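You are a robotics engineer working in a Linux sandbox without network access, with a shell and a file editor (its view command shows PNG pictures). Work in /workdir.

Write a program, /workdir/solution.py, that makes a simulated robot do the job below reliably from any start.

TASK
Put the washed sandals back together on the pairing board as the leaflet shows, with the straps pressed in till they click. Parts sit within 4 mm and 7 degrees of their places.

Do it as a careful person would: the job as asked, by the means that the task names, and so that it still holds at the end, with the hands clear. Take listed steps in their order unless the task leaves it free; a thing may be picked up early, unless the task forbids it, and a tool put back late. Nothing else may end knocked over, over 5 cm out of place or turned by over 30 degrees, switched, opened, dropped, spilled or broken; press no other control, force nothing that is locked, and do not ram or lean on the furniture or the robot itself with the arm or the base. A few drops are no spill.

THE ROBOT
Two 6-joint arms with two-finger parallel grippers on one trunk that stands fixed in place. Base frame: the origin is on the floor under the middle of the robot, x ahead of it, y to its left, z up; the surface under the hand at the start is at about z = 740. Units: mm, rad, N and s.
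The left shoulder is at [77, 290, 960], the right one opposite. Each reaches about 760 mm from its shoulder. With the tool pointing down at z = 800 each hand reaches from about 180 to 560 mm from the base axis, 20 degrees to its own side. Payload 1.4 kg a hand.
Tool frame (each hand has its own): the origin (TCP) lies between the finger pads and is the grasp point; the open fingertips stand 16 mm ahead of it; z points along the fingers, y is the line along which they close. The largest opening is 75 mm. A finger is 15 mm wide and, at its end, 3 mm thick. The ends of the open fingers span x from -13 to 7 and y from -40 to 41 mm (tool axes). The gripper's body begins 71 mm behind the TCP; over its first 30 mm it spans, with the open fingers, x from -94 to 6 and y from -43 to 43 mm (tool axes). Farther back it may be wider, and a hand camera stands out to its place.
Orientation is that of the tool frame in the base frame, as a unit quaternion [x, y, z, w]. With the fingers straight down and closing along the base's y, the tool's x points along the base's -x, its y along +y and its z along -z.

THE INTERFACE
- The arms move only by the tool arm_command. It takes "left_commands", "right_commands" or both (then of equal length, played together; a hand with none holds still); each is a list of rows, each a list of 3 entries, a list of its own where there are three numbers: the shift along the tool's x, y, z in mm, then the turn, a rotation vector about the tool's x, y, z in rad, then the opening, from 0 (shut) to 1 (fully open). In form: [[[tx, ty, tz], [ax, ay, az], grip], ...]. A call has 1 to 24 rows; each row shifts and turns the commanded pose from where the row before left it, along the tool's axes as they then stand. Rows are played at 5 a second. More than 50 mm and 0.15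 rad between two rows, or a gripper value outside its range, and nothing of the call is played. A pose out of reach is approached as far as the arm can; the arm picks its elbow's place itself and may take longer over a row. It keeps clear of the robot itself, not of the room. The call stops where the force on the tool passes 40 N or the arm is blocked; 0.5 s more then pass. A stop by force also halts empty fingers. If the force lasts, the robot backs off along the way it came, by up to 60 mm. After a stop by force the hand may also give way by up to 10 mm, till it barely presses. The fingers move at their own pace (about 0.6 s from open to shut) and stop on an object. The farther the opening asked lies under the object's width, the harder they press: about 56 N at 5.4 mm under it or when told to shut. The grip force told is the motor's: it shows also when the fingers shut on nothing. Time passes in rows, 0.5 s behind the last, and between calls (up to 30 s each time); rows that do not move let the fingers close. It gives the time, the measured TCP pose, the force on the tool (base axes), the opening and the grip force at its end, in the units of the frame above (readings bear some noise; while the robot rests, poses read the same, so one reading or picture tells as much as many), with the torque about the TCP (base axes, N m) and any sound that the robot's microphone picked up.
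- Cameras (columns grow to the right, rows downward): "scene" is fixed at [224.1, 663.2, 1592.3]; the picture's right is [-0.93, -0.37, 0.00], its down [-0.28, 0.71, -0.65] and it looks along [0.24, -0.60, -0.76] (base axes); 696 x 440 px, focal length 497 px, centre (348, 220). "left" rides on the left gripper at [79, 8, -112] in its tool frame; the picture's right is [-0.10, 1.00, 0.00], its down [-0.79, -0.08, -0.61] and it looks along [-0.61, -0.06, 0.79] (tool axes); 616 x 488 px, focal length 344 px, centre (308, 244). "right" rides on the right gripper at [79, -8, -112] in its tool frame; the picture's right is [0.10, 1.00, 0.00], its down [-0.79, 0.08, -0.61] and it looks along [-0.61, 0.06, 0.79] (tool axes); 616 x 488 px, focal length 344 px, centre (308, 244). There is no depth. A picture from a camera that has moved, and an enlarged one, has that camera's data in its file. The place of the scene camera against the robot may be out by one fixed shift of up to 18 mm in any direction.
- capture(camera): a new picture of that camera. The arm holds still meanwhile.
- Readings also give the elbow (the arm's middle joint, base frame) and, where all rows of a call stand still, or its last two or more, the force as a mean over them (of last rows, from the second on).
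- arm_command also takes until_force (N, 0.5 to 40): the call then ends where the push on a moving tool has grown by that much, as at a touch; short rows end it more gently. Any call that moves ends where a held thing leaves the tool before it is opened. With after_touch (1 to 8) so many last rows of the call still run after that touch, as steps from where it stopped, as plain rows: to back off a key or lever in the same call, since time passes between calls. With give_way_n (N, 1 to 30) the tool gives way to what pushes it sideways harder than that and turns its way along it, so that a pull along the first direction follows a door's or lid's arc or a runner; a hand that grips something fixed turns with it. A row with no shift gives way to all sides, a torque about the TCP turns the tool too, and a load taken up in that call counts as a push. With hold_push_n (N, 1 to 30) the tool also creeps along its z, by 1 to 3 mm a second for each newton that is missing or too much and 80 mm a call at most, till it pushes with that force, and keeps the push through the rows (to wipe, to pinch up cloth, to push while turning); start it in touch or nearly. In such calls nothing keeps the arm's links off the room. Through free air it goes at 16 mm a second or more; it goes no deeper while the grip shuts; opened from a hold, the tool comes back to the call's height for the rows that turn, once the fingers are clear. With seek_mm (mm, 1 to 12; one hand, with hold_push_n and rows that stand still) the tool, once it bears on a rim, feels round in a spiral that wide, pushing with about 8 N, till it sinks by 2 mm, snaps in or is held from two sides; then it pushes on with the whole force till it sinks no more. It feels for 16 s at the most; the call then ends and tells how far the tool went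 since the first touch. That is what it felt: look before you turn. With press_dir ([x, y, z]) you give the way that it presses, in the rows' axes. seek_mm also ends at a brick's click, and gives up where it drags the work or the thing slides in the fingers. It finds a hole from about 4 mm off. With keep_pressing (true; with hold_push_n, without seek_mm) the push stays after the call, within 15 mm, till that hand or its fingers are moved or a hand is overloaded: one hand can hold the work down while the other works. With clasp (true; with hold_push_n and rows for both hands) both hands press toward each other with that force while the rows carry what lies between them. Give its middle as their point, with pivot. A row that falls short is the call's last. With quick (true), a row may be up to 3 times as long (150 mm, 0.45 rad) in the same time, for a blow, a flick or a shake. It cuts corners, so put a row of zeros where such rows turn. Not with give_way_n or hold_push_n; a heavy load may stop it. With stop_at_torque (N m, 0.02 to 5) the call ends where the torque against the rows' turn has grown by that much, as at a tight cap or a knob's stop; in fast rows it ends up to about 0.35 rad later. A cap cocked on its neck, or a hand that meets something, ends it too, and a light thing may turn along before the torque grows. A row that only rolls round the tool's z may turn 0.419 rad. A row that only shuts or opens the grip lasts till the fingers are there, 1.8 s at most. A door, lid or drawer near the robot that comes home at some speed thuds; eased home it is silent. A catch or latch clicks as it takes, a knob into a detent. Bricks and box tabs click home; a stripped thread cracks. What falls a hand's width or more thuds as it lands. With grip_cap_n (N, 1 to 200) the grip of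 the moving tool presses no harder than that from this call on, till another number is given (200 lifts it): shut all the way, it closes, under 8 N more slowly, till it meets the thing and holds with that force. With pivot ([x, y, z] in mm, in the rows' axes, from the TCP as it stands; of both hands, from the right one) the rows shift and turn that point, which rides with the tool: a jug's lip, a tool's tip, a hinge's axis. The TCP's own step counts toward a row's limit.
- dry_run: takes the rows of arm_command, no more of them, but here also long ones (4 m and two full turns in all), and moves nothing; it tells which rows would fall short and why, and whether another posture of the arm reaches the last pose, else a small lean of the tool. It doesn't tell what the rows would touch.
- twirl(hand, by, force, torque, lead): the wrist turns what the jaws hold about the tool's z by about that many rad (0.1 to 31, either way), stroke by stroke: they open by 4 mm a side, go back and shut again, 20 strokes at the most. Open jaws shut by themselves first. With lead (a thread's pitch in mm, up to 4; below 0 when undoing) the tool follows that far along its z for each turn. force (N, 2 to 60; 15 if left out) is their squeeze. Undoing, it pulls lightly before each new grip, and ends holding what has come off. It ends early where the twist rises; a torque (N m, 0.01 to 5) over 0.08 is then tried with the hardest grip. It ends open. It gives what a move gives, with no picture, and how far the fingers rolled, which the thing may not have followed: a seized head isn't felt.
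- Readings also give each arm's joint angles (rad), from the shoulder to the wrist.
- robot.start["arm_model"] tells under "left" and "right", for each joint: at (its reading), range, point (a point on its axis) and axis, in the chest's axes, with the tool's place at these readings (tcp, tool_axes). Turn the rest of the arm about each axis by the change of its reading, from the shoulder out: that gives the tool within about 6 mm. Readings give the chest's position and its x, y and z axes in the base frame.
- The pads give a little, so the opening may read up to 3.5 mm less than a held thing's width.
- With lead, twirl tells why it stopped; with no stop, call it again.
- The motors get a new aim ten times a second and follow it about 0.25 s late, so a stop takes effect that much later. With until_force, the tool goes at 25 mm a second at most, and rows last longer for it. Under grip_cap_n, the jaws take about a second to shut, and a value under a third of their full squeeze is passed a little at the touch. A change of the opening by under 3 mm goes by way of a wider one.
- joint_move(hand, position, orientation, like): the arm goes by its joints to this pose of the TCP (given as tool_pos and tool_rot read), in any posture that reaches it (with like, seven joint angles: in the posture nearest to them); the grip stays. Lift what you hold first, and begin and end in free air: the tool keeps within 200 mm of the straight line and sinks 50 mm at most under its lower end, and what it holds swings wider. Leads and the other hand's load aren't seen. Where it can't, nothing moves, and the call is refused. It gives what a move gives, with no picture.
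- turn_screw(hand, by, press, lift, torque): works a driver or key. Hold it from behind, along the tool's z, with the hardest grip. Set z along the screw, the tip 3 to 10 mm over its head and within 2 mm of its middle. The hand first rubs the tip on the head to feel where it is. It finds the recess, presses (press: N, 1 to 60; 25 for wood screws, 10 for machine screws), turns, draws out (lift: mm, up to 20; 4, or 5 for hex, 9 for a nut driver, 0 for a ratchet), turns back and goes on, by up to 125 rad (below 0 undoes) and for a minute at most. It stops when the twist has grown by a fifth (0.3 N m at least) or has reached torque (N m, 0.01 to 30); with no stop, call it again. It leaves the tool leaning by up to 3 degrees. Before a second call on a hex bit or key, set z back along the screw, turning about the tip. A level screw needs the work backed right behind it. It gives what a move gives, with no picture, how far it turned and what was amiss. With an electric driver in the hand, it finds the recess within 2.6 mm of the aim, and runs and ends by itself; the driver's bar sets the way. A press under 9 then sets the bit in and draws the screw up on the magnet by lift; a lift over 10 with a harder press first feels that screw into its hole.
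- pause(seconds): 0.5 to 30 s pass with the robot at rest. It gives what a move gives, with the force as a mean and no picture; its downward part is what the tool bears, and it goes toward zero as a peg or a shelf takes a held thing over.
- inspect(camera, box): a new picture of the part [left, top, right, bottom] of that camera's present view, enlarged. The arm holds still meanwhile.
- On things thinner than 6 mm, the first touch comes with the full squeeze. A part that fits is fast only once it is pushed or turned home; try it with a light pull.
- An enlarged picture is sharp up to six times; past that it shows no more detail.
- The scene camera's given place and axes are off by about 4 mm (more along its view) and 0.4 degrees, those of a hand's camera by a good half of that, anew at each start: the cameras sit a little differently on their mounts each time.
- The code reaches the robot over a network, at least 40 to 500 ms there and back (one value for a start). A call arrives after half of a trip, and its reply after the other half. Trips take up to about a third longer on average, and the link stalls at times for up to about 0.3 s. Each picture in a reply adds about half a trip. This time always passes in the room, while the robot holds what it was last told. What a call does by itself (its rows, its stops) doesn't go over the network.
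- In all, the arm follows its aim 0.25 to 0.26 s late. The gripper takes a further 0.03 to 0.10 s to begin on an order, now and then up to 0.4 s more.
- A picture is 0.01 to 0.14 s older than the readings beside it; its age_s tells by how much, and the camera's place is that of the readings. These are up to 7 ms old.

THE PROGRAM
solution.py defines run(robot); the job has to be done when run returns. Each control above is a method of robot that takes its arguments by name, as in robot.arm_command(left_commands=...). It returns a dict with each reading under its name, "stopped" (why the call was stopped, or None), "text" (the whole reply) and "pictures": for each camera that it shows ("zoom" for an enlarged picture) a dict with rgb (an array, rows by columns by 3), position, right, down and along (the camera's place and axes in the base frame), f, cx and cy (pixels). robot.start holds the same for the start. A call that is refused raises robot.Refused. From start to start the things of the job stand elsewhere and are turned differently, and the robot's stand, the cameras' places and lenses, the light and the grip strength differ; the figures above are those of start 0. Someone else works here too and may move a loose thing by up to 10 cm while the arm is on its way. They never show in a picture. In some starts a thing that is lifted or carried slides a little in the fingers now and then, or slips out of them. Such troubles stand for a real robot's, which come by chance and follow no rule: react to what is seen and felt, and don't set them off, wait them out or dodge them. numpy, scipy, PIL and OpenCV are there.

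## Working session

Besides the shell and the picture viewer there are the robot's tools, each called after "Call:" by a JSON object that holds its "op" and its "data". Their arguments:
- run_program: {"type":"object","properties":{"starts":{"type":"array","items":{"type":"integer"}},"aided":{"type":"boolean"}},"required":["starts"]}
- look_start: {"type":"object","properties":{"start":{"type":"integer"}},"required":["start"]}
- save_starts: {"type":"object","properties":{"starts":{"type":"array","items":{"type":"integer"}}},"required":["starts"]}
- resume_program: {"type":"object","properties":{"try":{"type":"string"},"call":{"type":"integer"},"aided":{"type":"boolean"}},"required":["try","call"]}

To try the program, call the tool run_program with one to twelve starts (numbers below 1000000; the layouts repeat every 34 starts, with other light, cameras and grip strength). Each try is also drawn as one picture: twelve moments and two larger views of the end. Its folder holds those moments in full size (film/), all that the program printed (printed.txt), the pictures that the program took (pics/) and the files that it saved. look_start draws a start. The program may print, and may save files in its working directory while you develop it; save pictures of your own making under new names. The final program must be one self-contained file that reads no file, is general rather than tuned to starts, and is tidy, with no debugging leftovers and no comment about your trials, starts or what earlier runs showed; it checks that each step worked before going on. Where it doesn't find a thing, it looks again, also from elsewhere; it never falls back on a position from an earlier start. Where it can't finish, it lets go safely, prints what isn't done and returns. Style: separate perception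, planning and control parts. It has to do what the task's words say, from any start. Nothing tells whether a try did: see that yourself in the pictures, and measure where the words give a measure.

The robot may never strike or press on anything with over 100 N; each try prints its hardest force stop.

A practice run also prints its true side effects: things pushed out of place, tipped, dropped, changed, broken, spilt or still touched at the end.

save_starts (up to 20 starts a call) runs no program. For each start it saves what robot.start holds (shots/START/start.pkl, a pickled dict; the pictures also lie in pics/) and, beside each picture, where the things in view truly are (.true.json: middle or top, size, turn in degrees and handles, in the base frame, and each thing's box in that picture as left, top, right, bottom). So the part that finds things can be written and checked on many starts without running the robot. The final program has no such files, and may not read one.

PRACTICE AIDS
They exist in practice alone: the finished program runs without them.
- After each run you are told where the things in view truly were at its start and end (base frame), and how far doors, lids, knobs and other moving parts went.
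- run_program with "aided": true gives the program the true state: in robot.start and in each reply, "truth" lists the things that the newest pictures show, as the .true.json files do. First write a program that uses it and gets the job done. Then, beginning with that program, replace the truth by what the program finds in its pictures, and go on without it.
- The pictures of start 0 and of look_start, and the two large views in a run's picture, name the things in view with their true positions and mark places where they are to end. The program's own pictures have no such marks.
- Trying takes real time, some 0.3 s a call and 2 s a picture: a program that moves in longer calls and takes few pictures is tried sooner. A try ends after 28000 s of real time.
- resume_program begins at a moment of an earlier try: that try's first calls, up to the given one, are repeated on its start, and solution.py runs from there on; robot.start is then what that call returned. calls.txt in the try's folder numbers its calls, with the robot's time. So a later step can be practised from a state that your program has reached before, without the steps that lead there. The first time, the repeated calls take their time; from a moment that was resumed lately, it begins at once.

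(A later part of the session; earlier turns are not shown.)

```bash
cd /workdir && cat src/a_geom.py src/b_shapes.py
```

```text
"""Puts a pair of sandals together on the pairing board: soles, footbeds, toe straps, instep straps.

Perception lays the parts' known shapes onto the hand cameras' pictures. Planning chooses an arm, a grasp and a
way for each part. Control lines the part up by sight, lets it sink into its seat and presses straps till they click.
"""

import cv2
import numpy as np
from scipy import ndimage
from scipy.optimize import linprog
from scipy.spatial.transform import Rotation

# ======================================================================================
# Geometry. Poses are 4 x 4 matrices, lengths are mm, angles rad.
# ======================================================================================

UP = np.array([0.0, 0.0, 1.0])
TABLE_Z = 740.0
HANDS = ("left", "right")
SIDE = {"left": 1.0, "right": -1.0}
OTHER = {"left": "right", "right": "left"}


def pose(shift=(0, 0, 0), turn=(0, 0, 0)):
    """The pose with this place and this rotation vector."""
    T = np.eye(4)
    T[:3, :3] = cv2.Rodrigues(np.array(turn, float))[0]
    T[:3, 3] = shift
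    return T


def flat_pose(x, y, z, yaw):
    return pose((x, y, z), (0, 0, yaw))


def inv(T):
    out = np.zeros_like(T)
    out[..., :3, :3] = np.swapaxes(T[..., :3, :3], -1, -2)
    out[..., :3, 3] = -np.einsum("...ji,...j->...i", T[..., :3, :3], T[..., :3, 3])
    out[..., 3, 3] = 1.0
    return out


def apply(T, points):
    return np.asarray(points, float) @ T[:3, :3].T + T[:3, 3]


def shifted(T, shift):
    out = T.copy()
    out[..., :3, 3] += shift
    return out


def turn_of(T):
    return Rotation.from_matrix(T[:3, :3]).as_rotvec()


def yaw_of(T):
    return np.arctan2(T[1, 0] - T[0, 1], T[0, 0] + T[1, 1])


def tilt_of(T):
    return np.arccos(np.clip(T[2, 2], -1, 1))


def norm(v):
    return np.linalg.norm(v, axis=-1)


def unit(v):
    return v / np.maximum(norm(v), 1e-9)[..., None]


def wrap(angle):
    return (angle + np.pi) % (2 * np.pi) - np.pi


# ======================================================================================
# The arm. Joints: heading, shoulder, elbow, wrist pitch, wrist swing, roll.
# ======================================================================================

ARM_BASE = {hand: np.array([60.0, 300.0 * SIDE[hand], 960.0]) for hand in HANDS}
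SHOULDER_OUT, UPPER_ARM, FOREARM, FOREARM_BEND, WRIST_LINK = 20.0, 264.0, 252.24, 0.2402, 74.0
TCP_FROM_WRIST = np.array([44.0, 0.0, 166.3])
JOINT_LOW = np.array([-2.5, -1.53, 0.25, -1.535, -1.53, -2.059])
JOINT_HIGH = np.array([2.5, 2.05, 3.05, 1.535, 1.53, 2.059])


def joints_from_reading(hand, angles):
    s = SIDE[hand]
    return np.array([-s * angles[0], angles[1], angles[3], angles[4], s * (angles[5] - np.pi / 2), -s * angles[6]])


def arm_frames(hand, q):
    """The tool's pose, and a point on each joint's axis with that axis."""
    out = np.array([np.cos(q[0]), np.sin(q[0]), 0.0])
    across = np.array([-out[1], out[0], 0.0])

    def link(angle):
        return np.sin(angle) * out + np.cos(angle) * UP

    pitch = q[1] + q[2] + q[3]
    shoulder = ARM_BASE[hand] + SHOULDER_OUT * out
    elbow = shoulder + UPPER_ARM * link(q[1])
    forearm_end = elbow + FOREARM * link(q[1] + q[2] - FOREARM_BEND)
    wrist = forearm_end + WRIST_LINK * link(pitch)
    back = link(pitch + np.pi / 2)
    z = np.cos(q[4]) * link(pitch) + np.sin(q[4]) * across
    side = np.cos(q[4]) * across - np.sin(q[4]) * link(pitch)
    T = np.eye(4)
    T[:3, 0] = np.cos(q[5]) * back + np.sin(q[5]) * side
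    T[:3, 1] = np.cos(q[5]) * side - np.sin(q[5]) * back
    T[:3, 2] = z
    T[:3, 3] = wrist + T[:3, :3] @ TCP_FROM_WRIST
    points = np.array([ARM_BASE[hand], shoulder, elbow, forearm_end, wrist, wrist])
    return T, points, np.array([UP, across, across, across, -back, z])


def tool_pose(hand, q):
    return arm_frames(hand, q)[0]


def jacobian(hand, q, point=None):
    """How a point that rides with the tool shifts (mm) and turns (rad) with each joint."""
    T, points, axes = arm_frames(hand, q)
    point = T[:3, 3] if point is None else point
    return np.vstack([np.cross(axes, point - points).T, axes.T])


def solve_joints(hand, T):
    """Joint angles for one tool pose or a stack of them, and the reach left over in mm."""
    R = T[..., :3, :3]
    x, z = R[..., 0], R[..., 2]
    wrist = T[..., :3, 3] - R @ TCP_FROM_WRIST - ARM_BASE[hand]
    heading = np.arctan2(wrist[..., 1], wrist[..., 0])
    c, s = np.cos(heading), np.sin(heading)
    swing = np.arcsin(np.clip(c * z[..., 1] - s * z[..., 0], -1, 1))
    pitch = np.arctan2(c * z[..., 0] + s * z[..., 1], z[..., 2]) % (2 * np.pi)
    sp, cp = np.sin(pitch), np.cos(pitch)
    out = np.hypot(wrist[..., 0], wrist[..., 1]) - SHOULDER_OUT - WRIST_LINK * sp
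    up = wrist[..., 2] - WRIST_LINK * cp
    span = np.hypot(out, up)
    bend = np.arccos(np.clip((span ** 2 - UPPER_ARM ** 2 - FOREARM ** 2) / (2 * UPPER_ARM * FOREARM), -1, 1))
    shoulder = np.arctan2(out, up) - np.arctan2(FOREARM * np.sin(bend), UPPER_ARM + FOREARM * np.cos(bend))
    elbow = bend + FOREARM_BEND
    x_out, x_across = c * x[..., 0] + s * x[..., 1], c * x[..., 1] - s * x[..., 0]
    roll = np.arctan2(np.cos(swing) * x_across - np.sin(swing) * (sp * x_out + cp * x[..., 2]),
                      cp * x_out - sp * x[..., 2])
    q = np.stack([heading, shoulder, elbow, pitch - shoulder - elbow, swing, roll], -1)
    return q, UPPER_ARM + FOREARM - span


def joint_room(q):
    """How far the nearest joint is from the end of its range."""
    return np.minimum(q - JOINT_LOW, JOINT_HIGH - q).min(-1)


def hand_down(place, yaw=0.0, lean=0.0):
    """A tool pose with the fingers down, heading along yaw and leaning ahead by lean."""
    return pose(place, (0, 0, yaw)) @ pose(turn=(0, np.pi - lean, 0))


def drawn_up(T, rise):
    """A tool pose lifted in the plane of its fingers, so that they keep their distance from what is between them."""
    way = UP - T[2, 1] * T[:3, 1]
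    return shifted(T, rise * way / max(way[2], 0.6))


def camera_mount(hand):
    """The hand camera's nominal pose in the tool frame; its axes are right, down and along."""
    s = SIDE[hand]
    axes = np.array([[-0.0976 * s, 0.9952, 0.0], [-0.787, -0.0771 * s, -0.6121], [-0.6092, -0.0597 * s, 0.7908]])
    return pose((79.5, 7.85 * s, -111.7), Rotation.from_matrix(axes.T).as_rotvec())


# ======================================================================================
# Perception: the shapes of the things. Each has its origin under its middle (the board:
# on its top), x toward the toes and y to the left. Right-hand parts are mirror images.
# ======================================================================================

NONE, BLUE, RED, YELLOW, CORK, BARK, WHITE, WOOD, PRINT, PLAIN, BLACK = range(11)

FOOT = np.array([
    (-96.4, 0.0), (-94.3, -7.5), (-90.7, -15.2), (-82.4, -21.6), (-73.0, -25.8), (-56.4, -27.6), (-26.6, -24.6),
    (-1.2, -24.8), (27.9, -34.9), (48.3, -37.7), (68.1, -37.3), (83.4, -31.9), (92.0, -23.4), (95.6, -16.4),
    (96.4, -9.7), (93.5, -1.1), (83.8, 13.2), (68.5, 26.2), (48.0, 36.3), (28.3, 37.8), (-1.7, 33.5),
    (-26.7, 29.9), (-56.8, 27.6), (-72.6, 26.1), (-81.7, 22.2), (-90.5, 15.7), (-94.3, 8.1)])
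SOLE_HEIGHT, SOLE_FLOOR, RIM = 15.6, 9.9, 4.0
LUG_LENGTH, LUG_OUT, SLOT_LENGTH, SLOT_WIDTH = 27.7, 5.8, 21.2, 4.8
BED_HEIGHT, BED_FLANK, BED_INSET, BED_TOP_INSET = 13.95, 12.8, 5.08, 5.6
STRAP_X = {YELLOW: 40.9, RED: -17.95}
STRAP_SPAN = {YELLOW: 41.47, RED: 35.47}
STRAP_RISE = {YELLOW: 31.75, RED: 47.75}
STRAP_TOP = {YELLOW: 47.3, RED: 63.25}
BAND_WIDTH, BAND_THICK, TAB_WIDTH, TAB_THICK, TAB_LENGTH = 27.95, 3.45, 19.9, 3.25, 10.0
ARCH_POWER = 0.75
PAD_SIZE, PAD_BEVEL = np.array([27.8, 21.9]), 0.9
PAD_HEIGHT = {YELLOW: 4.9, RED: 5.3}
BOARD_SIZE = np.array([228.5, 249.5, 11.8])
SEAT = np.array([0.45, 58.2])
PEGS = np.array([(-101.7, 0.4), (-60.0, 32.8), (-59.3, -32.8), (69.6, 32.0), (69.6, -42.6), (101.9, -9.9)])
PEG_RADIUS, PEG_HEIGHT = 3.3, 9.0
# Sections of a finger in the tool frame: z, x from, x to, y from, y to (y counted from the jaw).
FINGER = np.array([(-69.0, -80.0, 8.0, 4.0, 24.0), (-52.0, -68.7, 7.8, 4.2, 22.2),
                   (-13.5, -29.4, 6.85, 0.5, 7.1), (14.1, -6.5, 6.4, -0.2, 2.5)])


def inset(outline, by):
    """An anticlockwise outline with each side moved inward."""
    along = unit(np.roll(outline, -1, 0) - outline)
    after = np.stack([-along[:, 1], along[:, 0]], 1)
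    before = np.roll(after, 1, 0)
    return outline + by * (before + after) / (1 + np.sum(before * after, 1))[:, None]


def level(outline, z):
    return np.column_stack([outline, np.full(len(outline), float(z))])


def oblong(x, y, length, width):
    return np.array([(-1, -1), (1, -1), (1, 1), (-1, 1)]) * (length / 2, width / 2) + (x, y)


class Shape:
    """Flat four-cornered faces, each with its paint, and the edges that a picture may show."""

    def __init__(self):
        self.faces, self.paints, self.edges = [], [], []

    def face(self, corners, paint):
        self.faces.append(corners)
        self.paints.append(paint)

    def loop(self, ring):
        self.edges += list(zip(ring, np.roll(ring, -1, 0)))

    def band(self, low, high, paint, ribs=False):
        for i in range(len(low)):
            self.face([low[i - 1], low[i], high[i], high[i - 1]], paint)
        if ribs:
            self.edges += list(zip(low, high))

    def lid(self, ring, paint):
        """Cover a ring that begins at its smallest x and turns back in x only once."""
        i, j = 0, len(ring) - 1
        while j - i > 1:
            if ring[i + 1][0] < ring[j - 1][0]:
                self.face([ring[j], ring[i], ring[i + 1], ring[i + 1]], paint)
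                i += 1
            else:
                self.face([ring[j], ring[i], ring[j - 1], ring[j - 1]], paint)
                j -= 1

    def stack(self, rings, paint, top_paint, ribs=False):
        for low, high in zip(rings, rings[1:]):
            self.band(low, high, paint, ribs)
        for ring in rings:
            self.loop(ring)
        self.lid(rings[-1], top_paint)

    def prism(self, outline, bottom, top, paint, edges=True):
        low, high = level(outline, bottom), level(outline, top)
        self.band(low, high, paint, ribs=edges and len(outline) == 4)
        self.lid(high, paint)
        if len(outline) == 4:
            self.face(low[::-1], paint)
        if edges:
            self.loop(low)
            self.loop(high)

    def finish(self, mirrored=False):
        flip = (1, -1, 1) if mirrored else (1, 1, 1)
        self.faces = (np.array(self.faces, float) * flip)[:, ::flip[1]]
        self.edges = np.array(self.edges, float) * flip
        self.paints = np.array(self.paints)
        self.normals = unit(np.cross(self.faces[:, 2] - self.faces[:, 0], self.faces[:, 3] - self.faces[:, 1]))
        self.corners = np.unique(self.faces.reshape(-1, 3), axis=0)
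        return self

    def edge_points(self, spacing):
        """Points strewn along the edges, and the edge's direction at each."""
        run = self.edges[:, 1] - self.edges[:, 0]
        counts = np.maximum(1, np.round(norm(run) / spacing).astype(int))
        which = np.repeat(np.arange(len(run)), counts)
        share = np.concatenate([(np.arange(n) + 0.5) / n for n in counts])
        return self.edges[which, 0] + share[:, None] * run[which], unit(run[which])


def sole_shape(mirrored):
    shape, inner = Shape(), inset(FOOT, RIM)
    shape.stack([level(FOOT, 0), level(FOOT, SOLE_HEIGHT), level(inner, SOLE_HEIGHT), level(inner, SOLE_FLOOR)], BLUE, BLUE)
    for colour in (YELLOW, RED):
        x, span = STRAP_X[colour], STRAP_SPAN[colour]
        for side in (1, -1):
            flank = inset(FOOT, 1.5)[side * FOOT[:, 1] > 20][::-side]
            ends = x + side * np.array([-0.5, 0.5]) * LUG_LENGTH
            roots, tip = np.interp(ends, flank[:, 0], flank[:, 1]), side * (span + LUG_OUT)
            lug = np.array([(ends[0], roots[0]), (ends[1], roots[1]), (ends[1], tip), (ends[0], tip)])
            slot = oblong(x, side * span, side * SLOT_LENGTH, side * SLOT_WIDTH)
            rings = [level(lug, 0), level(lug, SOLE_HEIGHT), level(slot, SOLE_HEIGHT), level(slot, 4)]
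            for k in range(3):
                shape.band(rings[k], rings[k + 1], BLUE, ribs=k == 0)
                shape.loop(rings[k])
            shape.face(rings[3], BLUE)
    return shape.finish(mirrored)


def footbed_shape(mirrored):
    shape, flank = Shape(), inset(FOOT, BED_INSET)
    shape.stack([level(flank, 0), level(flank, BED_FLANK), level(inset(FOOT, BED_TOP_INSET), BED_HEIGHT)], BARK, CORK)
    return shape.finish(mirrored)


def strap_shape(colour):
    shape, span, rise, top = Shape(), STRAP_SPAN[colour], STRAP_RISE[colour], STRAP_TOP[colour]
    angles = np.linspace(0, np.pi, 13)
    circle = np.column_stack([np.cos(angles), np.sin(angles)]).round(9)
    arch = np.sign(circle) * np.abs(circle) ** ARCH_POWER * (span, rise) + (0, TAB_LENGTH)
    outward = unit(np.gradient(arch, axis=0)[:, ::-1] * (1, -1))
    rails = np.array([[(x, *(middle + out * normal)) for x, out in oblong(0, 0, BAND_WIDTH, BAND_THICK)]
                      for middle, normal in zip(arch, outward)])
    for low, high in zip(rails, rails[1:]):
        shape.band(low, high, colour, ribs=True)
    for ring in rails:
        shape.edges.append((ring[2], ring[3]))
    shape.face(rails[0][::-1], colour)
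    shape.face(rails[-1], colour)
    for side in (1, -1):
        shape.prism(oblong(0, side * span, TAB_WIDTH, TAB_THICK), 0, TAB_LENGTH, colour)
    pad = oblong(0, 0, *PAD_SIZE)
    shape.stack([level(pad, top - PAD_HEIGHT[colour]), level(pad, top - PAD_BEVEL), level(inset(pad, PAD_BEVEL), top)],
                WHITE, WHITE, ribs=True)
    return shape.finish()


def board_shape():
    shape = Shape()
    shape.prism(oblong(0, 0, *BOARD_SIZE[:2]), -BOARD_SIZE[2], 0, WOOD)
    angles = np.pi + np.arange(6) * np.pi / 3
    for side in (1, -1):
        ring = level((inset(FOOT, -0.1) + SEAT) * (1, side), 0.1)
        ring = ring if side > 0 else np.roll(ring[::-1], 1, 0)
        shape.lid(ring, PRINT)
        shape.loop(ring)
        for peg in (PEGS + SEAT) * (1, side):
            around = peg + (PEG_RADIUS + 1) * np.column_stack([np.cos(angles), np.sin(angles)])
            shape.prism(around, 0, PEG_HEIGHT, PLAIN, edges=False)
    return shape.finish()


def gripper_shape(opening):
    shape = Shape()
    for side in (1, -1):
        rings = [level(oblong((x0 + x1) / 2, side * (opening + y0 + y1) / 2, x1 - x0, y1 - y0), z)
                 for z, x0, x1, y0, y1 in FINGER]
        for k in range(3):
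            shape.band(rings[k], rings[k + 1], BLACK, ribs=k > 0)
        shape.face(rings[0][::-1], BLACK)
        shape.face(rings[-1], BLACK)
        shape.loop(rings[-1])
    shape.prism(oblong(-45, 0, 100, opening + 56), -110, -62, PLAIN, edges=False)
    return shape.finish()
```

```bash
cd /workdir && cat src/c_edges.py src/d_world.py
```

```text
# ======================================================================================
# Perception: pictures, and laying a shape's edges onto the edges in a picture.
# ======================================================================================

# For each paint: the colour that it is told by, how telling that colour is, and its brightness.
HUE = np.array([NONE, BLUE, RED, YELLOW, CORK, CORK, WHITE, CORK, CORK, PLAIN, BLACK])
TELLING = np.array([0, 4, 6, 5, 3, 3, 1, 3, 3, 0, 7])
BRIGHTNESS = np.array([1.0, 0.4, 0.5, 1.0, 1.0, 0.55, 1.2, 0.88, 0.55, 1.0, 0.2])


def ramp(value, zero, one):
    return np.clip((value - zero) / (one - zero), 0, 1)


def likeness(hue, rgb):
    """From 0 to 1, how well colours (the table being about 1, 1, 1) go with this hue."""
    logs = np.log(rgb + 0.02)
    red, blue = logs[..., 0] - logs[..., 1], logs[..., 2] - logs[..., 1]
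    if hue == BLUE:
        return ramp(blue - red, 0.35, 0.65) * ramp(blue, 0.2, 0.35)
    if hue == RED:
        return ramp(red, 0.5, 0.8) * ramp(blue, -0.7, -0.4)
    if hue == YELLOW:
        return ramp(blue, -0.62, -0.9) * ramp(red, 0.5, 0.35)
    if hue == CORK:
        return ramp(red - blue, 0.15, 0.38) * ramp(red, 0.7, 0.5) * ramp(blue, -1.0, -0.75)
    grey = ramp(np.hypot(red, blue), 0.45, 0.25)
    if hue == WHITE:
        return grey * ramp(rgb[..., 1], 0.3, 0.5)
    if hue == BLACK:
        return grey * ramp(rgb[..., 1], 0.62, 0.45)
    return np.ones(rgb.shape[:-1], np.float32)


class Picture:
    """A picture with its colours balanced on the grey table. Poses here are in its camera's frame."""

    def __init__(self, shot, grey=None):
        rgb = np.asarray(shot["rgb"], np.float32)
        self.grey = self.table_grey(rgb) if grey is None else grey
        self.rgb = cv2.GaussianBlur(rgb, (0, 0), 0.6) / self.grey
        self.f, self.centre = float(shot["f"]), np.array([shot["cx"], shot["cy"]]) - 0.5
        self.size = np.array(rgb.shape[1::-1])
        self.read_pose = pose(shot["position"])
        axes = np.column_stack([shot["right"], shot["down"], shot["along"]])
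        self.read_pose[:3, :3] = Rotation.from_matrix(axes).as_matrix()

    @staticmethod
    def table_grey(rgb):
        pixels = cv2.resize(rgb, None, fx=0.2, fy=0.2, interpolation=cv2.INTER_AREA).reshape(-1, 3) + 1
        grey = np.ones(3, np.float32)
        for spread in (1.5, 1.2):
            ratio = (pixels / grey).max(1) / (pixels / grey).min(1)
            pale = pixels[ratio <= max(spread, np.percentile(ratio, 5))]
            grey = np.median(pale[pale[:, 1] >= 0.6 * np.percentile(pale[:, 1], 95)], axis=0)
        return grey.astype(np.float32)

    def pixels(self, points):
        return self.centre + self.f * points[..., :2] / np.maximum(points[..., 2:], 1.0)

    def rays(self, pixels):
        flat = (np.asarray(pixels, float) - self.centre) / self.f
        return np.concatenate([flat, np.ones(flat.shape[:-1] + (1,))], -1)

    def holds(self, pixels, margin=0):
        return np.all((pixels >= margin) & (pixels <= self.size - 1 - margin), -1)

    def colours(self, pixels):
        pixels = pixels.astype(np.float32)
        return cv2.remap(self.rgb, pixels[..., 0], pixels[..., 1], cv2.INTER_LINEAR, borderMode=cv2.BORDER_REPLICATE)


def cast(rays, bodies):
    """What each ray meets first among (shape, pose) pairs: depth, paint, the face's normal and which body."""
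    depth, paint = np.full(len(rays), 1e6), np.full(len(rays), NONE)
    normal, which = np.zeros((len(rays), 3)), np.full(len(rays), -1)
    for index, (shape, T) in enumerate(bodies):
        faces, normals = apply(T, shape.faces), shape.normals @ T[:3, :3].T
        offsets = np.sum(normals * faces[:, 0], 1)
        front = np.flatnonzero((offsets < 0) & (faces[..., 2].max(1) > 1))
        near = np.arange(len(rays))
        if faces[..., 2].min() > 1:
            flat = (faces[..., :2] / faces[..., 2:]).reshape(-1, 2)
            near = np.flatnonzero(np.all((rays[:, :2] >= flat.min(0)) & (rays[:, :2] <= flat.max(0)), 1))
        if not len(front) or not len(near):
            continue
        walls = np.cross(faces[front], np.roll(faces[front], -1, 1))
        inside = rays[near] @ walls[:, 0].T <= 0
        for k in (1, 2, 3):
            inside &= rays[near] @ walls[:, k].T <= 0
        ray, face = np.nonzero(inside)
        ray, face = near[ray], front[face]
        reach = offsets[face] / np.minimum(np.sum(rays[ray] * normals[face], 1), -1e-9)
        order = np.argsort(-reach)
        order = order[reach[order] < depth[ray[order]]]
        ray, face = ray[order], face[order]
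        depth[ray], paint[ray], normal[ray], which[ray] = reach[order], shape.paints[face], normals[face], index
    return depth, paint, normal, which


class Outline:
    """The points on a group of shapes where the picture should show an edge, and what lies on either side."""

    def __init__(self, picture, group, T, others, spacing=6.0):
        self.step = step = np.clip(spacing * norm(T[:3, 3]) / picture.f, 1.2, 5.0)
        strewn = [(G,) + shape.edge_points(step) for shape, G in group]
        points = np.vstack([apply(G, p) for G, p, _ in strewn])
        runs = np.vstack([d @ G[:3, :3].T for G, _, d in strewn])
        seen = apply(T, points)
        pixels = picture.pixels(seen)
        along = picture.pixels(apply(T, points + runs)) - pixels
        keep = np.flatnonzero(picture.holds(pixels, 4) & (seen[:, 2] > 20) & (norm(along) > 0.2 * picture.f / norm(seen)))
        bodies = [(shape, T @ G) for shape, G in group] + others
        keep = keep[cast(picture.rays(pixels[keep]), bodies)[0] > seen[keep, 2] - 0.5]
        points, pixels, along, depth = points[keep], pixels[keep], unit(along[keep]), seen[keep, 2]
        across = np.column_stack([-along[:, 1], along[:, 0]])
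        probes = pixels + np.array([-3.0, -0.6, 0.6, 3.0])[:, None, None] * across
        depths, paints, normals, which = cast(picture.rays(probes.reshape(-1, 2)), bodies)
        upward = normals @ picture.read_pose[2, :3]
        depths, paints, upward, which = (v.reshape(4, len(points)) for v in (depths, paints, upward, which))
        shade = np.log(BRIGHTNESS[paints] * (0.65 + 0.35 * np.maximum(upward, 0)))
        shade -= 0.2 * ((depths > depth + 4) & (paints == BLUE))
        hues = HUE[paints]
        step_up, wide_step = shade[2] - shade[1], shade[3] - shade[0]
        clean = (hues[0] == hues[1]) & (hues[2] == hues[3]) & np.all(paints != PLAIN, 0)
        clean &= ~np.any((which >= len(group)) & (depths < depth - 1), 0)
        crease = (np.abs(step_up) > 0.18) & (step_up * wide_step > 0.03) & (hues[1] != BLACK) & (hues[1] != WHITE)
        border = TELLING[paints[1:3]].max(0) > 1
        keep = clean & np.where(hues[1] == hues[2], crease, border)
        self.points, self.pixels, self.along, self.across = points[keep], pixels[keep], along[keep], across[keep]
        self.paints, self.step_up = paints[1:3, keep].T, np.sign(step_up[keep])
        self.border = HUE[self.paints[:, 0]] != HUE[self.paints[:, 1]]
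        self.weight = np.where(self.border, 1.0, 0.6) * np.where(np.any(self.paints == BARK, 1), 0.3, 1.0)

    def find_edges(self, picture, reach):
        """For each point, the offsets across the edge where the picture has a fitting step, and their worth."""
        offsets = np.arange(-reach - 4, reach + 5.0)
        lines = self.pixels[:, None] + offsets[:, None] * self.across[:, None]
        rgb = np.mean([picture.colours(lines + k * self.along[:, None]) for k in (-2, -1, 0, 1, 2)], 0)
        before, after = (rgb[:, :-6] + rgb[:, 1:-5]) / 2, (rgb[:, 5:-1] + rgb[:, 6:]) / 2
        change = rgb[:, 4:-2] - rgb[:, 2:-4]
        steep, worth = np.zeros(change.shape[:2]), np.zeros(change.shape[:2])
        hues = HUE[self.paints]
        for first, second in np.unique(hues, axis=0):
            rows = (hues[:, 0] == first) & (hues[:, 1] == second)
            a, b = before[rows], after[rows]
            if first == second:
                steep[rows] = np.maximum(change[rows].sum(-1) * self.step_up[rows, None], 0) / 1.7
                worth[rows] = np.maximum(likeness(first, a), likeness(first, b)) * (0.3 + 0.7 * likeness(first, (a + b) / 2))
                continue
            if TELLING[second] > TELLING[first]:
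                first, second, a, b = second, first, b, a
            steep[rows] = norm(change[rows])
            worth[rows] = np.maximum(likeness(first, a) - likeness(first, b), 0) * (0.4 + 0.6 * likeness(second, b))
        worth *= ramp(steep / (norm(before + after) / 2 + 0.1), 0.02, 0.12) * picture.holds(lines[:, 3:-3], 2)
        left, middle, right = steep[:, :-2], steep[:, 1:-1], steep[:, 2:]
        worth = worth[:, 1:-1] * ((middle >= left) & (middle > right))
        worth *= middle / (ndimage.maximum_filter1d(middle, 7, axis=1) + 1e-9)
        places = offsets[4:-4] + 0.5 * (right - left) / np.maximum(2 * middle - left - right, 1e-6)
        best = np.argsort(-worth, 1)[:, :4]
        return np.take_along_axis(places, best, 1).clip(-reach - 1, reach + 1), np.take_along_axis(worth, best, 1)

    def slopes(self, picture, T):
        """How far each point has moved across its edge at pose T, and how that changes with the pose."""
        seen = apply(T, self.points)
        moved = np.sum((picture.pixels(seen) - self.pixels) * self.across, 1)
        grad = np.column_stack([self.across, -np.sum(self.across * seen[:, :2], 1) / seen[:, 2]])
        grad = (grad * picture.f / seen[:, 2:]) @ T[:3, :3]
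        return moved, np.hstack([grad, np.cross(self.points, grad)])


def offset_of(T):
    return np.concatenate([T[:3, 3], turn_of(T)])


class Fit:
    """The pose that lays a group of shapes onto a picture, from a guess and its covariance in the group's frame.

    `share` is the part of the expected edges that was found. `sharpness` and `pull` are the normal equations
    of the picture alone at that pose.
    """

    def __init__(self, picture, group, guess, covariance, others, reaches=(16, 6, 3), start=None):
        self.pose, self.share, self.count = guess if start is None else start, 0.0, 0
        self.sharpness, self.pull = np.zeros((6, 6)), np.zeros(6)
        prior = np.linalg.inv(covariance)
        for reach in reaches:
            outline = Outline(picture, group, self.pose, others)
            if len(outline.points) < 12:
                self.share, self.count = 0.0, 0
                return
            places, worth = outline.find_edges(picture, reach)
            weight = outline.weight * np.where(outline.border | (reach < 8) | (outline.paints[:, 0] >= CORK), 1.0, 0.2)
            weight *= min(1.0, 40.0 / weight.sum())
            for blur in np.geomspace(reach * 0.6, max(0.7, reach * 0.15), 7):
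                moved, slopes = outline.slopes(picture, self.pose)
                gaps = places - moved[:, None]
                belief = worth * np.exp(-0.5 * (gaps / blur) ** 2)
                belief /= belief.sum(1, keepdims=True) + 0.12
                found = belief.sum(1)
                scale = weight / (0.7 * blur) ** 2
                self.sharpness = slopes.T @ (slopes * (found * scale)[:, None])
                pull = slopes.T @ ((belief * gaps).sum(1) * scale)
                step = np.linalg.solve(self.sharpness + prior, pull - prior @ offset_of(inv(guess) @ self.pose))
                self.pose, self.pull = self.pose @ pose(step[:3], step[3:]), pull - self.sharpness @ step
            self.share, self.count = np.sum(weight * (found > 0.5)) / weight.sum(), int(np.sum(found > 0.5))


# ======================================================================================
# Perception: where everything is. One Kalman filter holds the things' poses and what the
# joint readings are out by, which is partly lasting and partly changes with the posture.
# ======================================================================================

LASTING_ERROR, CHANGING_ERROR = 0.03, 0.005
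FIT_ERROR = np.array([0.15, 0.15, 0.15, 0.002, 0.002, 0.002])
RESTING = np.array([1.0, 1.0, 0.0, 0.0, 0.0, 0.012])
FREE = np.array([1.0, 1.0, 1.0, 0.02, 0.02, 0.02])


def carried(T):
    """What a small shift and turn of a frame do to the frame that lies at T in it."""
    out = np.zeros((6, 6))
    out[:3, :3] = out[3:, 3:] = T[:3, :3].T
    out[:3, 3:] = T[:3, :3].T @ np.cross(T[:3, 3], np.eye(3))
    return out


class Thing:
    """A thing of the job. Its pose counts from its carrier: a hand, another thing or, with none, the base."""

    def __init__(self, name, kind, block):
        self.name, self.kind, self.block = name, kind, block
        self.pose, self.carrier, self.last_place = None, None, None


class World:
    def __init__(self, kinds):
        self.arm_block = {"left": slice(0, 12), "right": slice(12, 24)}
        self.things = [Thing(name, kind, slice(24 + 6 * i, 30 + 6 * i)) for i, (name, kind) in enumerate(kinds)]
        self.errors = np.zeros(24)
        spreads = np.tile(np.repeat([LASTING_ERROR, CHANGING_ERROR], 6), 2)
        self.covariance = np.diag(np.pad(spreads, (0, 6 * len(kinds))) ** 2)
        self.mount = {hand: camera_mount(hand) for hand in HANDS}
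        self.joints, self.opening = {}, {}

    def note_reading(self, hand, joints, opening):
        way = norm(joints - self.joints.get(hand, joints))
        kept = np.exp(-way / 0.8) * (1 - 0.15 * min(1.0, way / 0.01))
        rows = np.arange(24)[self.arm_block[hand]][6:]
        self.errors[rows] *= kept
        self.covariance[rows] *= kept
        self.covariance[:, rows] *= kept
        self.covariance[rows, rows] += (1 - kept ** 2) * CHANGING_ERROR ** 2
        self.joints[hand], self.opening[hand] = joints, opening

    def joint_errors(self, hand):
        return self.errors[self.arm_block[hand]].reshape(2, 6).sum(0)

    def joints_for(self, hand, T):
        """The readings at which the tool truly has this pose."""
        return solve_joints(hand, T)[0] - self.joint_errors(hand)

    def tool_at(self, hand, joints):
        return tool_pose(hand, joints + self.joint_errors(hand))

    def pose_of(self, item):
        if item is None:
            return np.eye(4)
        if item in HANDS:
            return self.tool_at(item, self.joints[item])
        return self.pose_of(item.carrier) @ item.pose

    def camera(self, hand):
        return self.pose_of(hand) @ self.mount[hand]

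    def known(self):
        return [thing for thing in self.things if thing.pose is not None]

    def riders(self, item):
        return [thing for thing in self.known() if thing.carrier == item]

    def heights(self, points, without=()):
        """How high the table or the known things stand under each point."""
        from_above = inv(pose(1e5 * UP, (np.pi, 0, 0)))
        seen = apply(from_above, points)
        bodies = [(thing.kind.shape, from_above @ self.pose_of(thing)) for thing in self.known() if thing not in without]
        return np.maximum(1e5 - cast(seen / seen[:, 2:], bodies)[0], TABLE_Z)

    def forget(self, thing):
        for rider in self.riders(thing):
            self.forget(rider)
        thing.last_place = apply(self.pose_of(thing), thing.kind.middle)
        thing.pose = thing.carrier = None

    def put(self, thing, T, spread, carrier=None):
        """Begin anew with a thing at this pose of the base frame."""
        thing.pose, thing.carrier = inv(self.pose_of(carrier)) @ T, carrier
        self.covariance[thing.block] = self.covariance[:, thing.block] = 0
        self.loosen(thing, spread)

    def loosen(self, thing, spread):
        """Allow for a shift and turn of this size along the base's axes."""
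        axes = np.kron(np.eye(2), self.pose_of(thing)[:3, :3])
        self.covariance[thing.block, thing.block] += axes.T @ np.diag(np.square(spread)) @ axes

    def slopes(self, item, T):
        """How a pose that rides on a thing or a hand changes with the filter's state."""
        out = np.zeros((6, len(self.covariance)))
        while item is not None and item not in HANDS:
            out[:, item.block] = carried(inv(self.pose_of(item)) @ T)
            item = item.carrier
        if item is not None:
            moves = jacobian(item, self.joints[item] + self.joint_errors(item), T[:3, 3])
            out[:, self.arm_block[item]] = np.tile(np.kron(np.eye(2), T[:3, :3].T) @ moves, 2)
        return out

    def bodies(self, hand, without=()):
        """The known things and both grippers, as this hand's camera has them."""
        to_camera = inv(self.camera(hand))
        items = [(thing.kind.shape, thing) for thing in self.known() if thing not in without]
        items += [(gripper_shape(self.opening[h]), h) for h in HANDS]
        return [(shape, to_camera @ self.pose_of(item)) for shape, item in items]

    def fit(self, hand, picture, thing, start=None):
        """Lay a thing's shape onto a picture, searching as far as its place is in doubt."""
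        T = self.pose_of(thing)
        guess = inv(self.camera(hand)) @ T
        slopes = self.slopes(thing, T) - self.slopes(hand, T)
        doubt = slopes @ self.covariance @ slopes.T + np.diag(FIT_ERROR ** 2)
        spreads = np.sqrt(np.diag(doubt))
        wide = 3 * (spreads[:3].max() + 40 * spreads[3:].max()) * picture.f / norm(guess[:3, 3])
        reaches = [reach for reach in (60, 30, 14) if reach < 2 * wide] + [7, 4, 4]
        fit = Fit(picture, [(thing.kind.shape, np.eye(4))], guess, doubt, self.bodies(hand, [thing]), reaches, start)
        fit.guess, fit.slopes, fit.doubt = guess, slopes, doubt
        return fit

    def learn(self, fit):
        pull = fit.sharpness @ offset_of(inv(fit.guess) @ fit.pose) + fit.pull
        gain = self.covariance @ fit.slopes.T @ np.linalg.inv(np.eye(6) + fit.sharpness @ fit.doubt)
        step = gain @ pull
        self.covariance -= gain @ fit.sharpness @ fit.slopes @ self.covariance
        self.covariance = (self.covariance + self.covariance.T) / 2
        self.errors += step[:24]
        for thing in self.known():
            thing.pose = thing.pose @ pose(*step[thing.block].reshape(2, 3))

    def observe(self, hand, picture, thing):
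        """Learn from a picture where a thing is. False if it is not about where it should be."""
        fit = self.fit(hand, picture, thing)
        moved = offset_of(inv(fit.guess) @ fit.pose)
        good = fit.count >= 16 and fit.share > (0.45 if np.all(np.abs(moved) < 1.5 * FREE) else 0.62)
        if good:
            self.learn(fit)
        return good

    def find_mount(self, hand, picture):
        """Find how the camera sits on its hand, from the fingers in its picture."""
        to_tool = carried(inv(camera_mount(hand)))
        doubt = to_tool @ np.diag([1.8, 1.8, 3.2, 0.003, 0.003, 0.003]) ** 2 @ to_tool.T
        fit = Fit(picture, [(gripper_shape(self.opening[hand]), np.eye(4))], inv(camera_mount(hand)), doubt, [], (20, 8, 4))
        if fit.share > 0.4:
            self.mount[hand] = inv(fit.pose)
```

```bash
cd /workdir && cat src/e_find.py
```

```text
# ======================================================================================
# Perception: finding things whose place is not known, by their colour and outline.
# ======================================================================================

BETWEEN_PADS = np.array([0.0, 0.0, 6.0])


def sketch(picture, bodies):
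    """A rough drawing of bodies, the later over the earlier: each pixel's hue and which body it shows."""
    canvas = np.zeros((*picture.size[::-1], 2), np.uint8)
    for index, (shape, T) in enumerate(bodies):
        faces = apply(T, shape.faces)
        front = np.flatnonzero((np.sum(shape.normals @ T[:3, :3].T * faces[:, 0], 1) < 0) & (faces[..., 2].min(1) > 10))
        front = front[np.argsort(-norm(faces[front].mean(1)))]
        for corners, paint in zip(np.round(picture.pixels(faces[front]) * 8).astype(np.int32), shape.paints[front]):
            cv2.fillConvexPoly(canvas, corners, (int(HUE[paint]), index + 1), shift=3)
    return canvas[..., 0], canvas[..., 1].astype(int) - 1


def grown(mask, by):
    return cv2.dilate(mask.astype(np.uint8), np.ones((2 * by + 1, 2 * by + 1), np.uint8)) > 0


class Search:
    """Looks through one picture for things that have gone from their place, and for those that are missing."""

    def __init__(self, world, hand, picture):
        self.world, self.hand, self.picture = world, hand, picture

    def in_sight(self, thing):
        """The share of a thing that the picture should show."""
        known = self.world.known()
        hues, which = sketch(self.picture, self.world.bodies(self.hand))
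        own = [index for index, other in enumerate(known) if thing in (other, other.carrier)]
        return self.area(np.isin(which, own).sum(), self.world.pose_of(thing)[:3, 3]) / thing.kind.area

    def check_known(self, things, loose):
        """Learn from the things in sight. A loose one that isn't where it should be is missing from now on."""
        for thing in things:
            share = 0.0 if thing.pose is None else self.in_sight(thing)
            if share > 0.35 and not self.world.observe(self.hand, self.picture, thing) and share > 0.6 and thing in loose:
                self.world.forget(thing)

    def find_load(self, thing, slide):
        """See how a held thing sits in the fingers: about as before, unless it fits clearly better slid or swung."""
        world, held = self.world, thing.pose
        world.loosen(thing, slide * FREE)
        fit = world.fit(self.hand, self.picture, thing)
        best = (fit.share * (fit.count >= 16), fit, held, world.covariance.copy())
        for swing in (0.0, 0.2, -0.2, 0.45, -0.45, 0.75, -0.75):
            if best[0] > (0.9 if swing == 0 else 0.62):
                break
            swung = pose(BETWEEN_PADS, (0, swing, 0)) @ shifted(held, -BETWEEN_PADS)
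            world.put(thing, world.pose_of(self.hand) @ swung, 5 * FREE, self.hand)
            fit = world.fit(self.hand, self.picture, thing)
            score = fit.share * (fit.count >= 16) - (0.07 if swing == 0 else 0.15)
            if score > best[0]:
                best = (score, fit, swung, world.covariance.copy())
        score, fit, thing.pose, world.covariance = best
        if score < 0.45:
            thing.pose = held
            return False
        world.learn(fit)
        return True

    def find_missing(self):
        board = self.world.things[0]
        if board.pose is None:
            self.find_one([board])
        if board.pose is not None:
            for hue in (BLUE, YELLOW, RED, CORK):
                while self.find_one([thing for thing in self.world.things if thing.pose is None and thing.kind.hue == hue]):
                    pass

    def area(self, count, point):
        """The size in square mm of so many pixels at this point."""
        seen = apply(inv(self.world.camera(self.hand)), point)
        return count * seen[2] ** 3 / norm(seen) / self.picture.f ** 2

    def point_at(self, pixel, height):
        camera = self.world.camera(self.hand)
        ray = camera[:3, :3] @ self.picture.rays(pixel)
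        return camera[:3, 3] + ray * (height - camera[2, 3]) / min(ray[2], -0.01)

    def on_the_bench(self, point):
        board = self.world.things[0]
        if board.pose is None:
            return 300 < point[0] < 720 and abs(point[1]) < 330
        x, y = point[:2] - board.pose[:2, 3]
        return TABLE_EDGE - 40 < x < LEAFLET_FOOT + (200 if abs(y) > LANE[0] - 30 else 40) and abs(y) < NEIGHBOURS + 80

    def find_one(self, things):
        if not things:
            return False
        kind = things[0].kind
        hues, which = sketch(self.picture, self.world.bodies(self.hand))
        hidden = grown((which >= len(self.world.known())) | (hues == kind.hue), 4)
        clues = np.where(hidden, 0, 2 * likeness(kind.hue, self.picture.rgb) - 1).astype(np.float32)
        coloured = cv2.morphologyEx((clues > 0).astype(np.uint8), cv2.MORPH_OPEN, np.ones((4, 4), np.uint8))
        _, _, stats, middles = cv2.connectedComponentsWithStats(coloured)
        patches = [(count, self.point_at(middle, TABLE_Z + kind.height / 2)) for count, middle in zip(stats[1:, 4], middles[1:])]
        patches = [(self.area(count, point), point) for count, point in patches if self.on_the_bench(point)]
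        for area, point in sorted(patches, key=lambda patch: -patch[0])[:4]:
            if area > 0.2 * kind.area and self.identify(things, point, clues):
                return True
        return False

    def slide(self, kind, T, clues):
        """Slide a guess to where its outline covers the most of its colour: that area, and the pose there."""
        drawn = sketch(self.picture, [(kind.shape, inv(self.world.camera(self.hand)) @ T)])[0] == kind.hue
        left, top, width, height = cv2.boundingRect(drawn.astype(np.uint8))
        if width * height == 0:
            return 0.0, T
        reach = int(0.45 * max(width, height)) + 4
        window = np.pad(clues, reach)[top:top + height + 2 * reach, left:left + width + 2 * reach]
        scores = cv2.matchTemplate(window, drawn[top:top + height, left:left + width].astype(np.float32), cv2.TM_CCORR)
        _, best, _, place = cv2.minMaxLoc(scores)
        middle = apply(T, kind.middle)
        pixel = self.picture.pixels(apply(inv(self.world.camera(self.hand)), middle))
        return self.area(best, middle), shifted(T, self.point_at(pixel + place - reach, middle[2]) - middle)

    def identify(self, things, point, clues):
        """Try each of the things in every turn about this point, and keep the one whose edges the picture shows."""
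        guesses = []
        for thing in {thing.kind: thing for thing in things[::-1]}.values():
            for rest in thing.kind.rests:
                T = shifted(rest, (*(point - apply(rest, thing.kind.middle))[:2], TABLE_Z))
                guesses.append((*self.slide(thing.kind, T, clues), thing))
        trials = []
        for area, T, thing in sorted(guesses, key=lambda guess: -guess[0])[:5]:
            if area > 0.3 * thing.kind.area:
                T = self.slide(thing.kind, T, clues)[1]
                for T, spread in self.ways_to_lie(thing, T):
                    fit = self.try_out(thing, T, spread)
                    thing.pose = None
                    if fit.count >= 14 and self.could_lie(thing.kind, self.world.camera(self.hand) @ fit.pose):
                        trials.append((fit.share * area ** 0.5 - 1.5 * (spread[2] > 0), fit, thing, T, spread))
        if not trials:
            return False
        _, fit, thing, T, spread = max(trials, key=lambda trial: trial[0])
        if fit.share < 0.72:
            return False
        self.world.learn(self.try_out(thing, T, spread))
        return True

    def ways_to_lie(self, thing, T):
        """Flat on the table; tilted, if another thing is that near; or nearer to the camera, on top of others."""
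        yield T, 8 * RESTING
        if self.clearances(thing.kind, T, 14.0)[0] < -3:
            yield T, np.array([10, 10, 12, 0.15, 0.15, 0.1])
        middle = apply(T, thing.kind.middle)
        ray = self.world.camera(self.hand)[:3, 3] - middle
        for rise in (10, 20, 30, 40):
            settled = self.settled(thing.kind, shifted(T, ray * rise / max(ray[2], 50)))
            if abs(apply(settled, thing.kind.middle)[2] - middle[2] - rise) < 7:
                yield settled, np.array([8, 8, 6, 0.12, 0.12, 0.1])

    def settled(self, kind, T):
        """The pose in which a level part comes to rest on what is under it."""
        points, middle = apply(T, kind.underside), apply(T, kind.middle)
        plane = np.column_stack([np.ones(len(points)), (points - middle)[:, :2]])
        rise, *slope = linprog([1, 0, 0], -plane, points[:, 2] - self.world.heights(points),
                               bounds=[(None, None), (-0.7, 0.7), (-0.7, 0.7)]).x
        return pose(middle + rise * UP, np.arctan([slope[1], -slope[0], 0])) @ shifted(T, -middle)

    def clearances(self, kind, T, doubt):
        """The least and the most room that there may be under a part whose place is this much in doubt."""
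        points = apply(T, kind.underside)
        around = points + level(oblong(0, 0, doubt, doubt), 0)[:, None]
        gaps = points[:, 2] - self.world.heights(around.reshape(-1, 3)).reshape(4, -1)
        return gaps.min(), gaps.max(0).min()

    def could_lie(self, kind, T):
        """False for a pose in the air, in another thing or in the leaflet, whose pictures look like parts."""
        if kind is BOARD:
            return True
        x, y, _ = apply(T, kind.middle) - self.world.things[0].pose[:3, 3]
        least, most = self.clearances(kind, T, 16.0)
        return least < 14 and most > -14 and (x < LEAFLET_FOOT or abs(y) > LANE[0])

    def try_out(self, thing, T, spread):
        self.world.put(thing, T, spread)
        return self.world.fit(self.hand, self.picture, thing)
```

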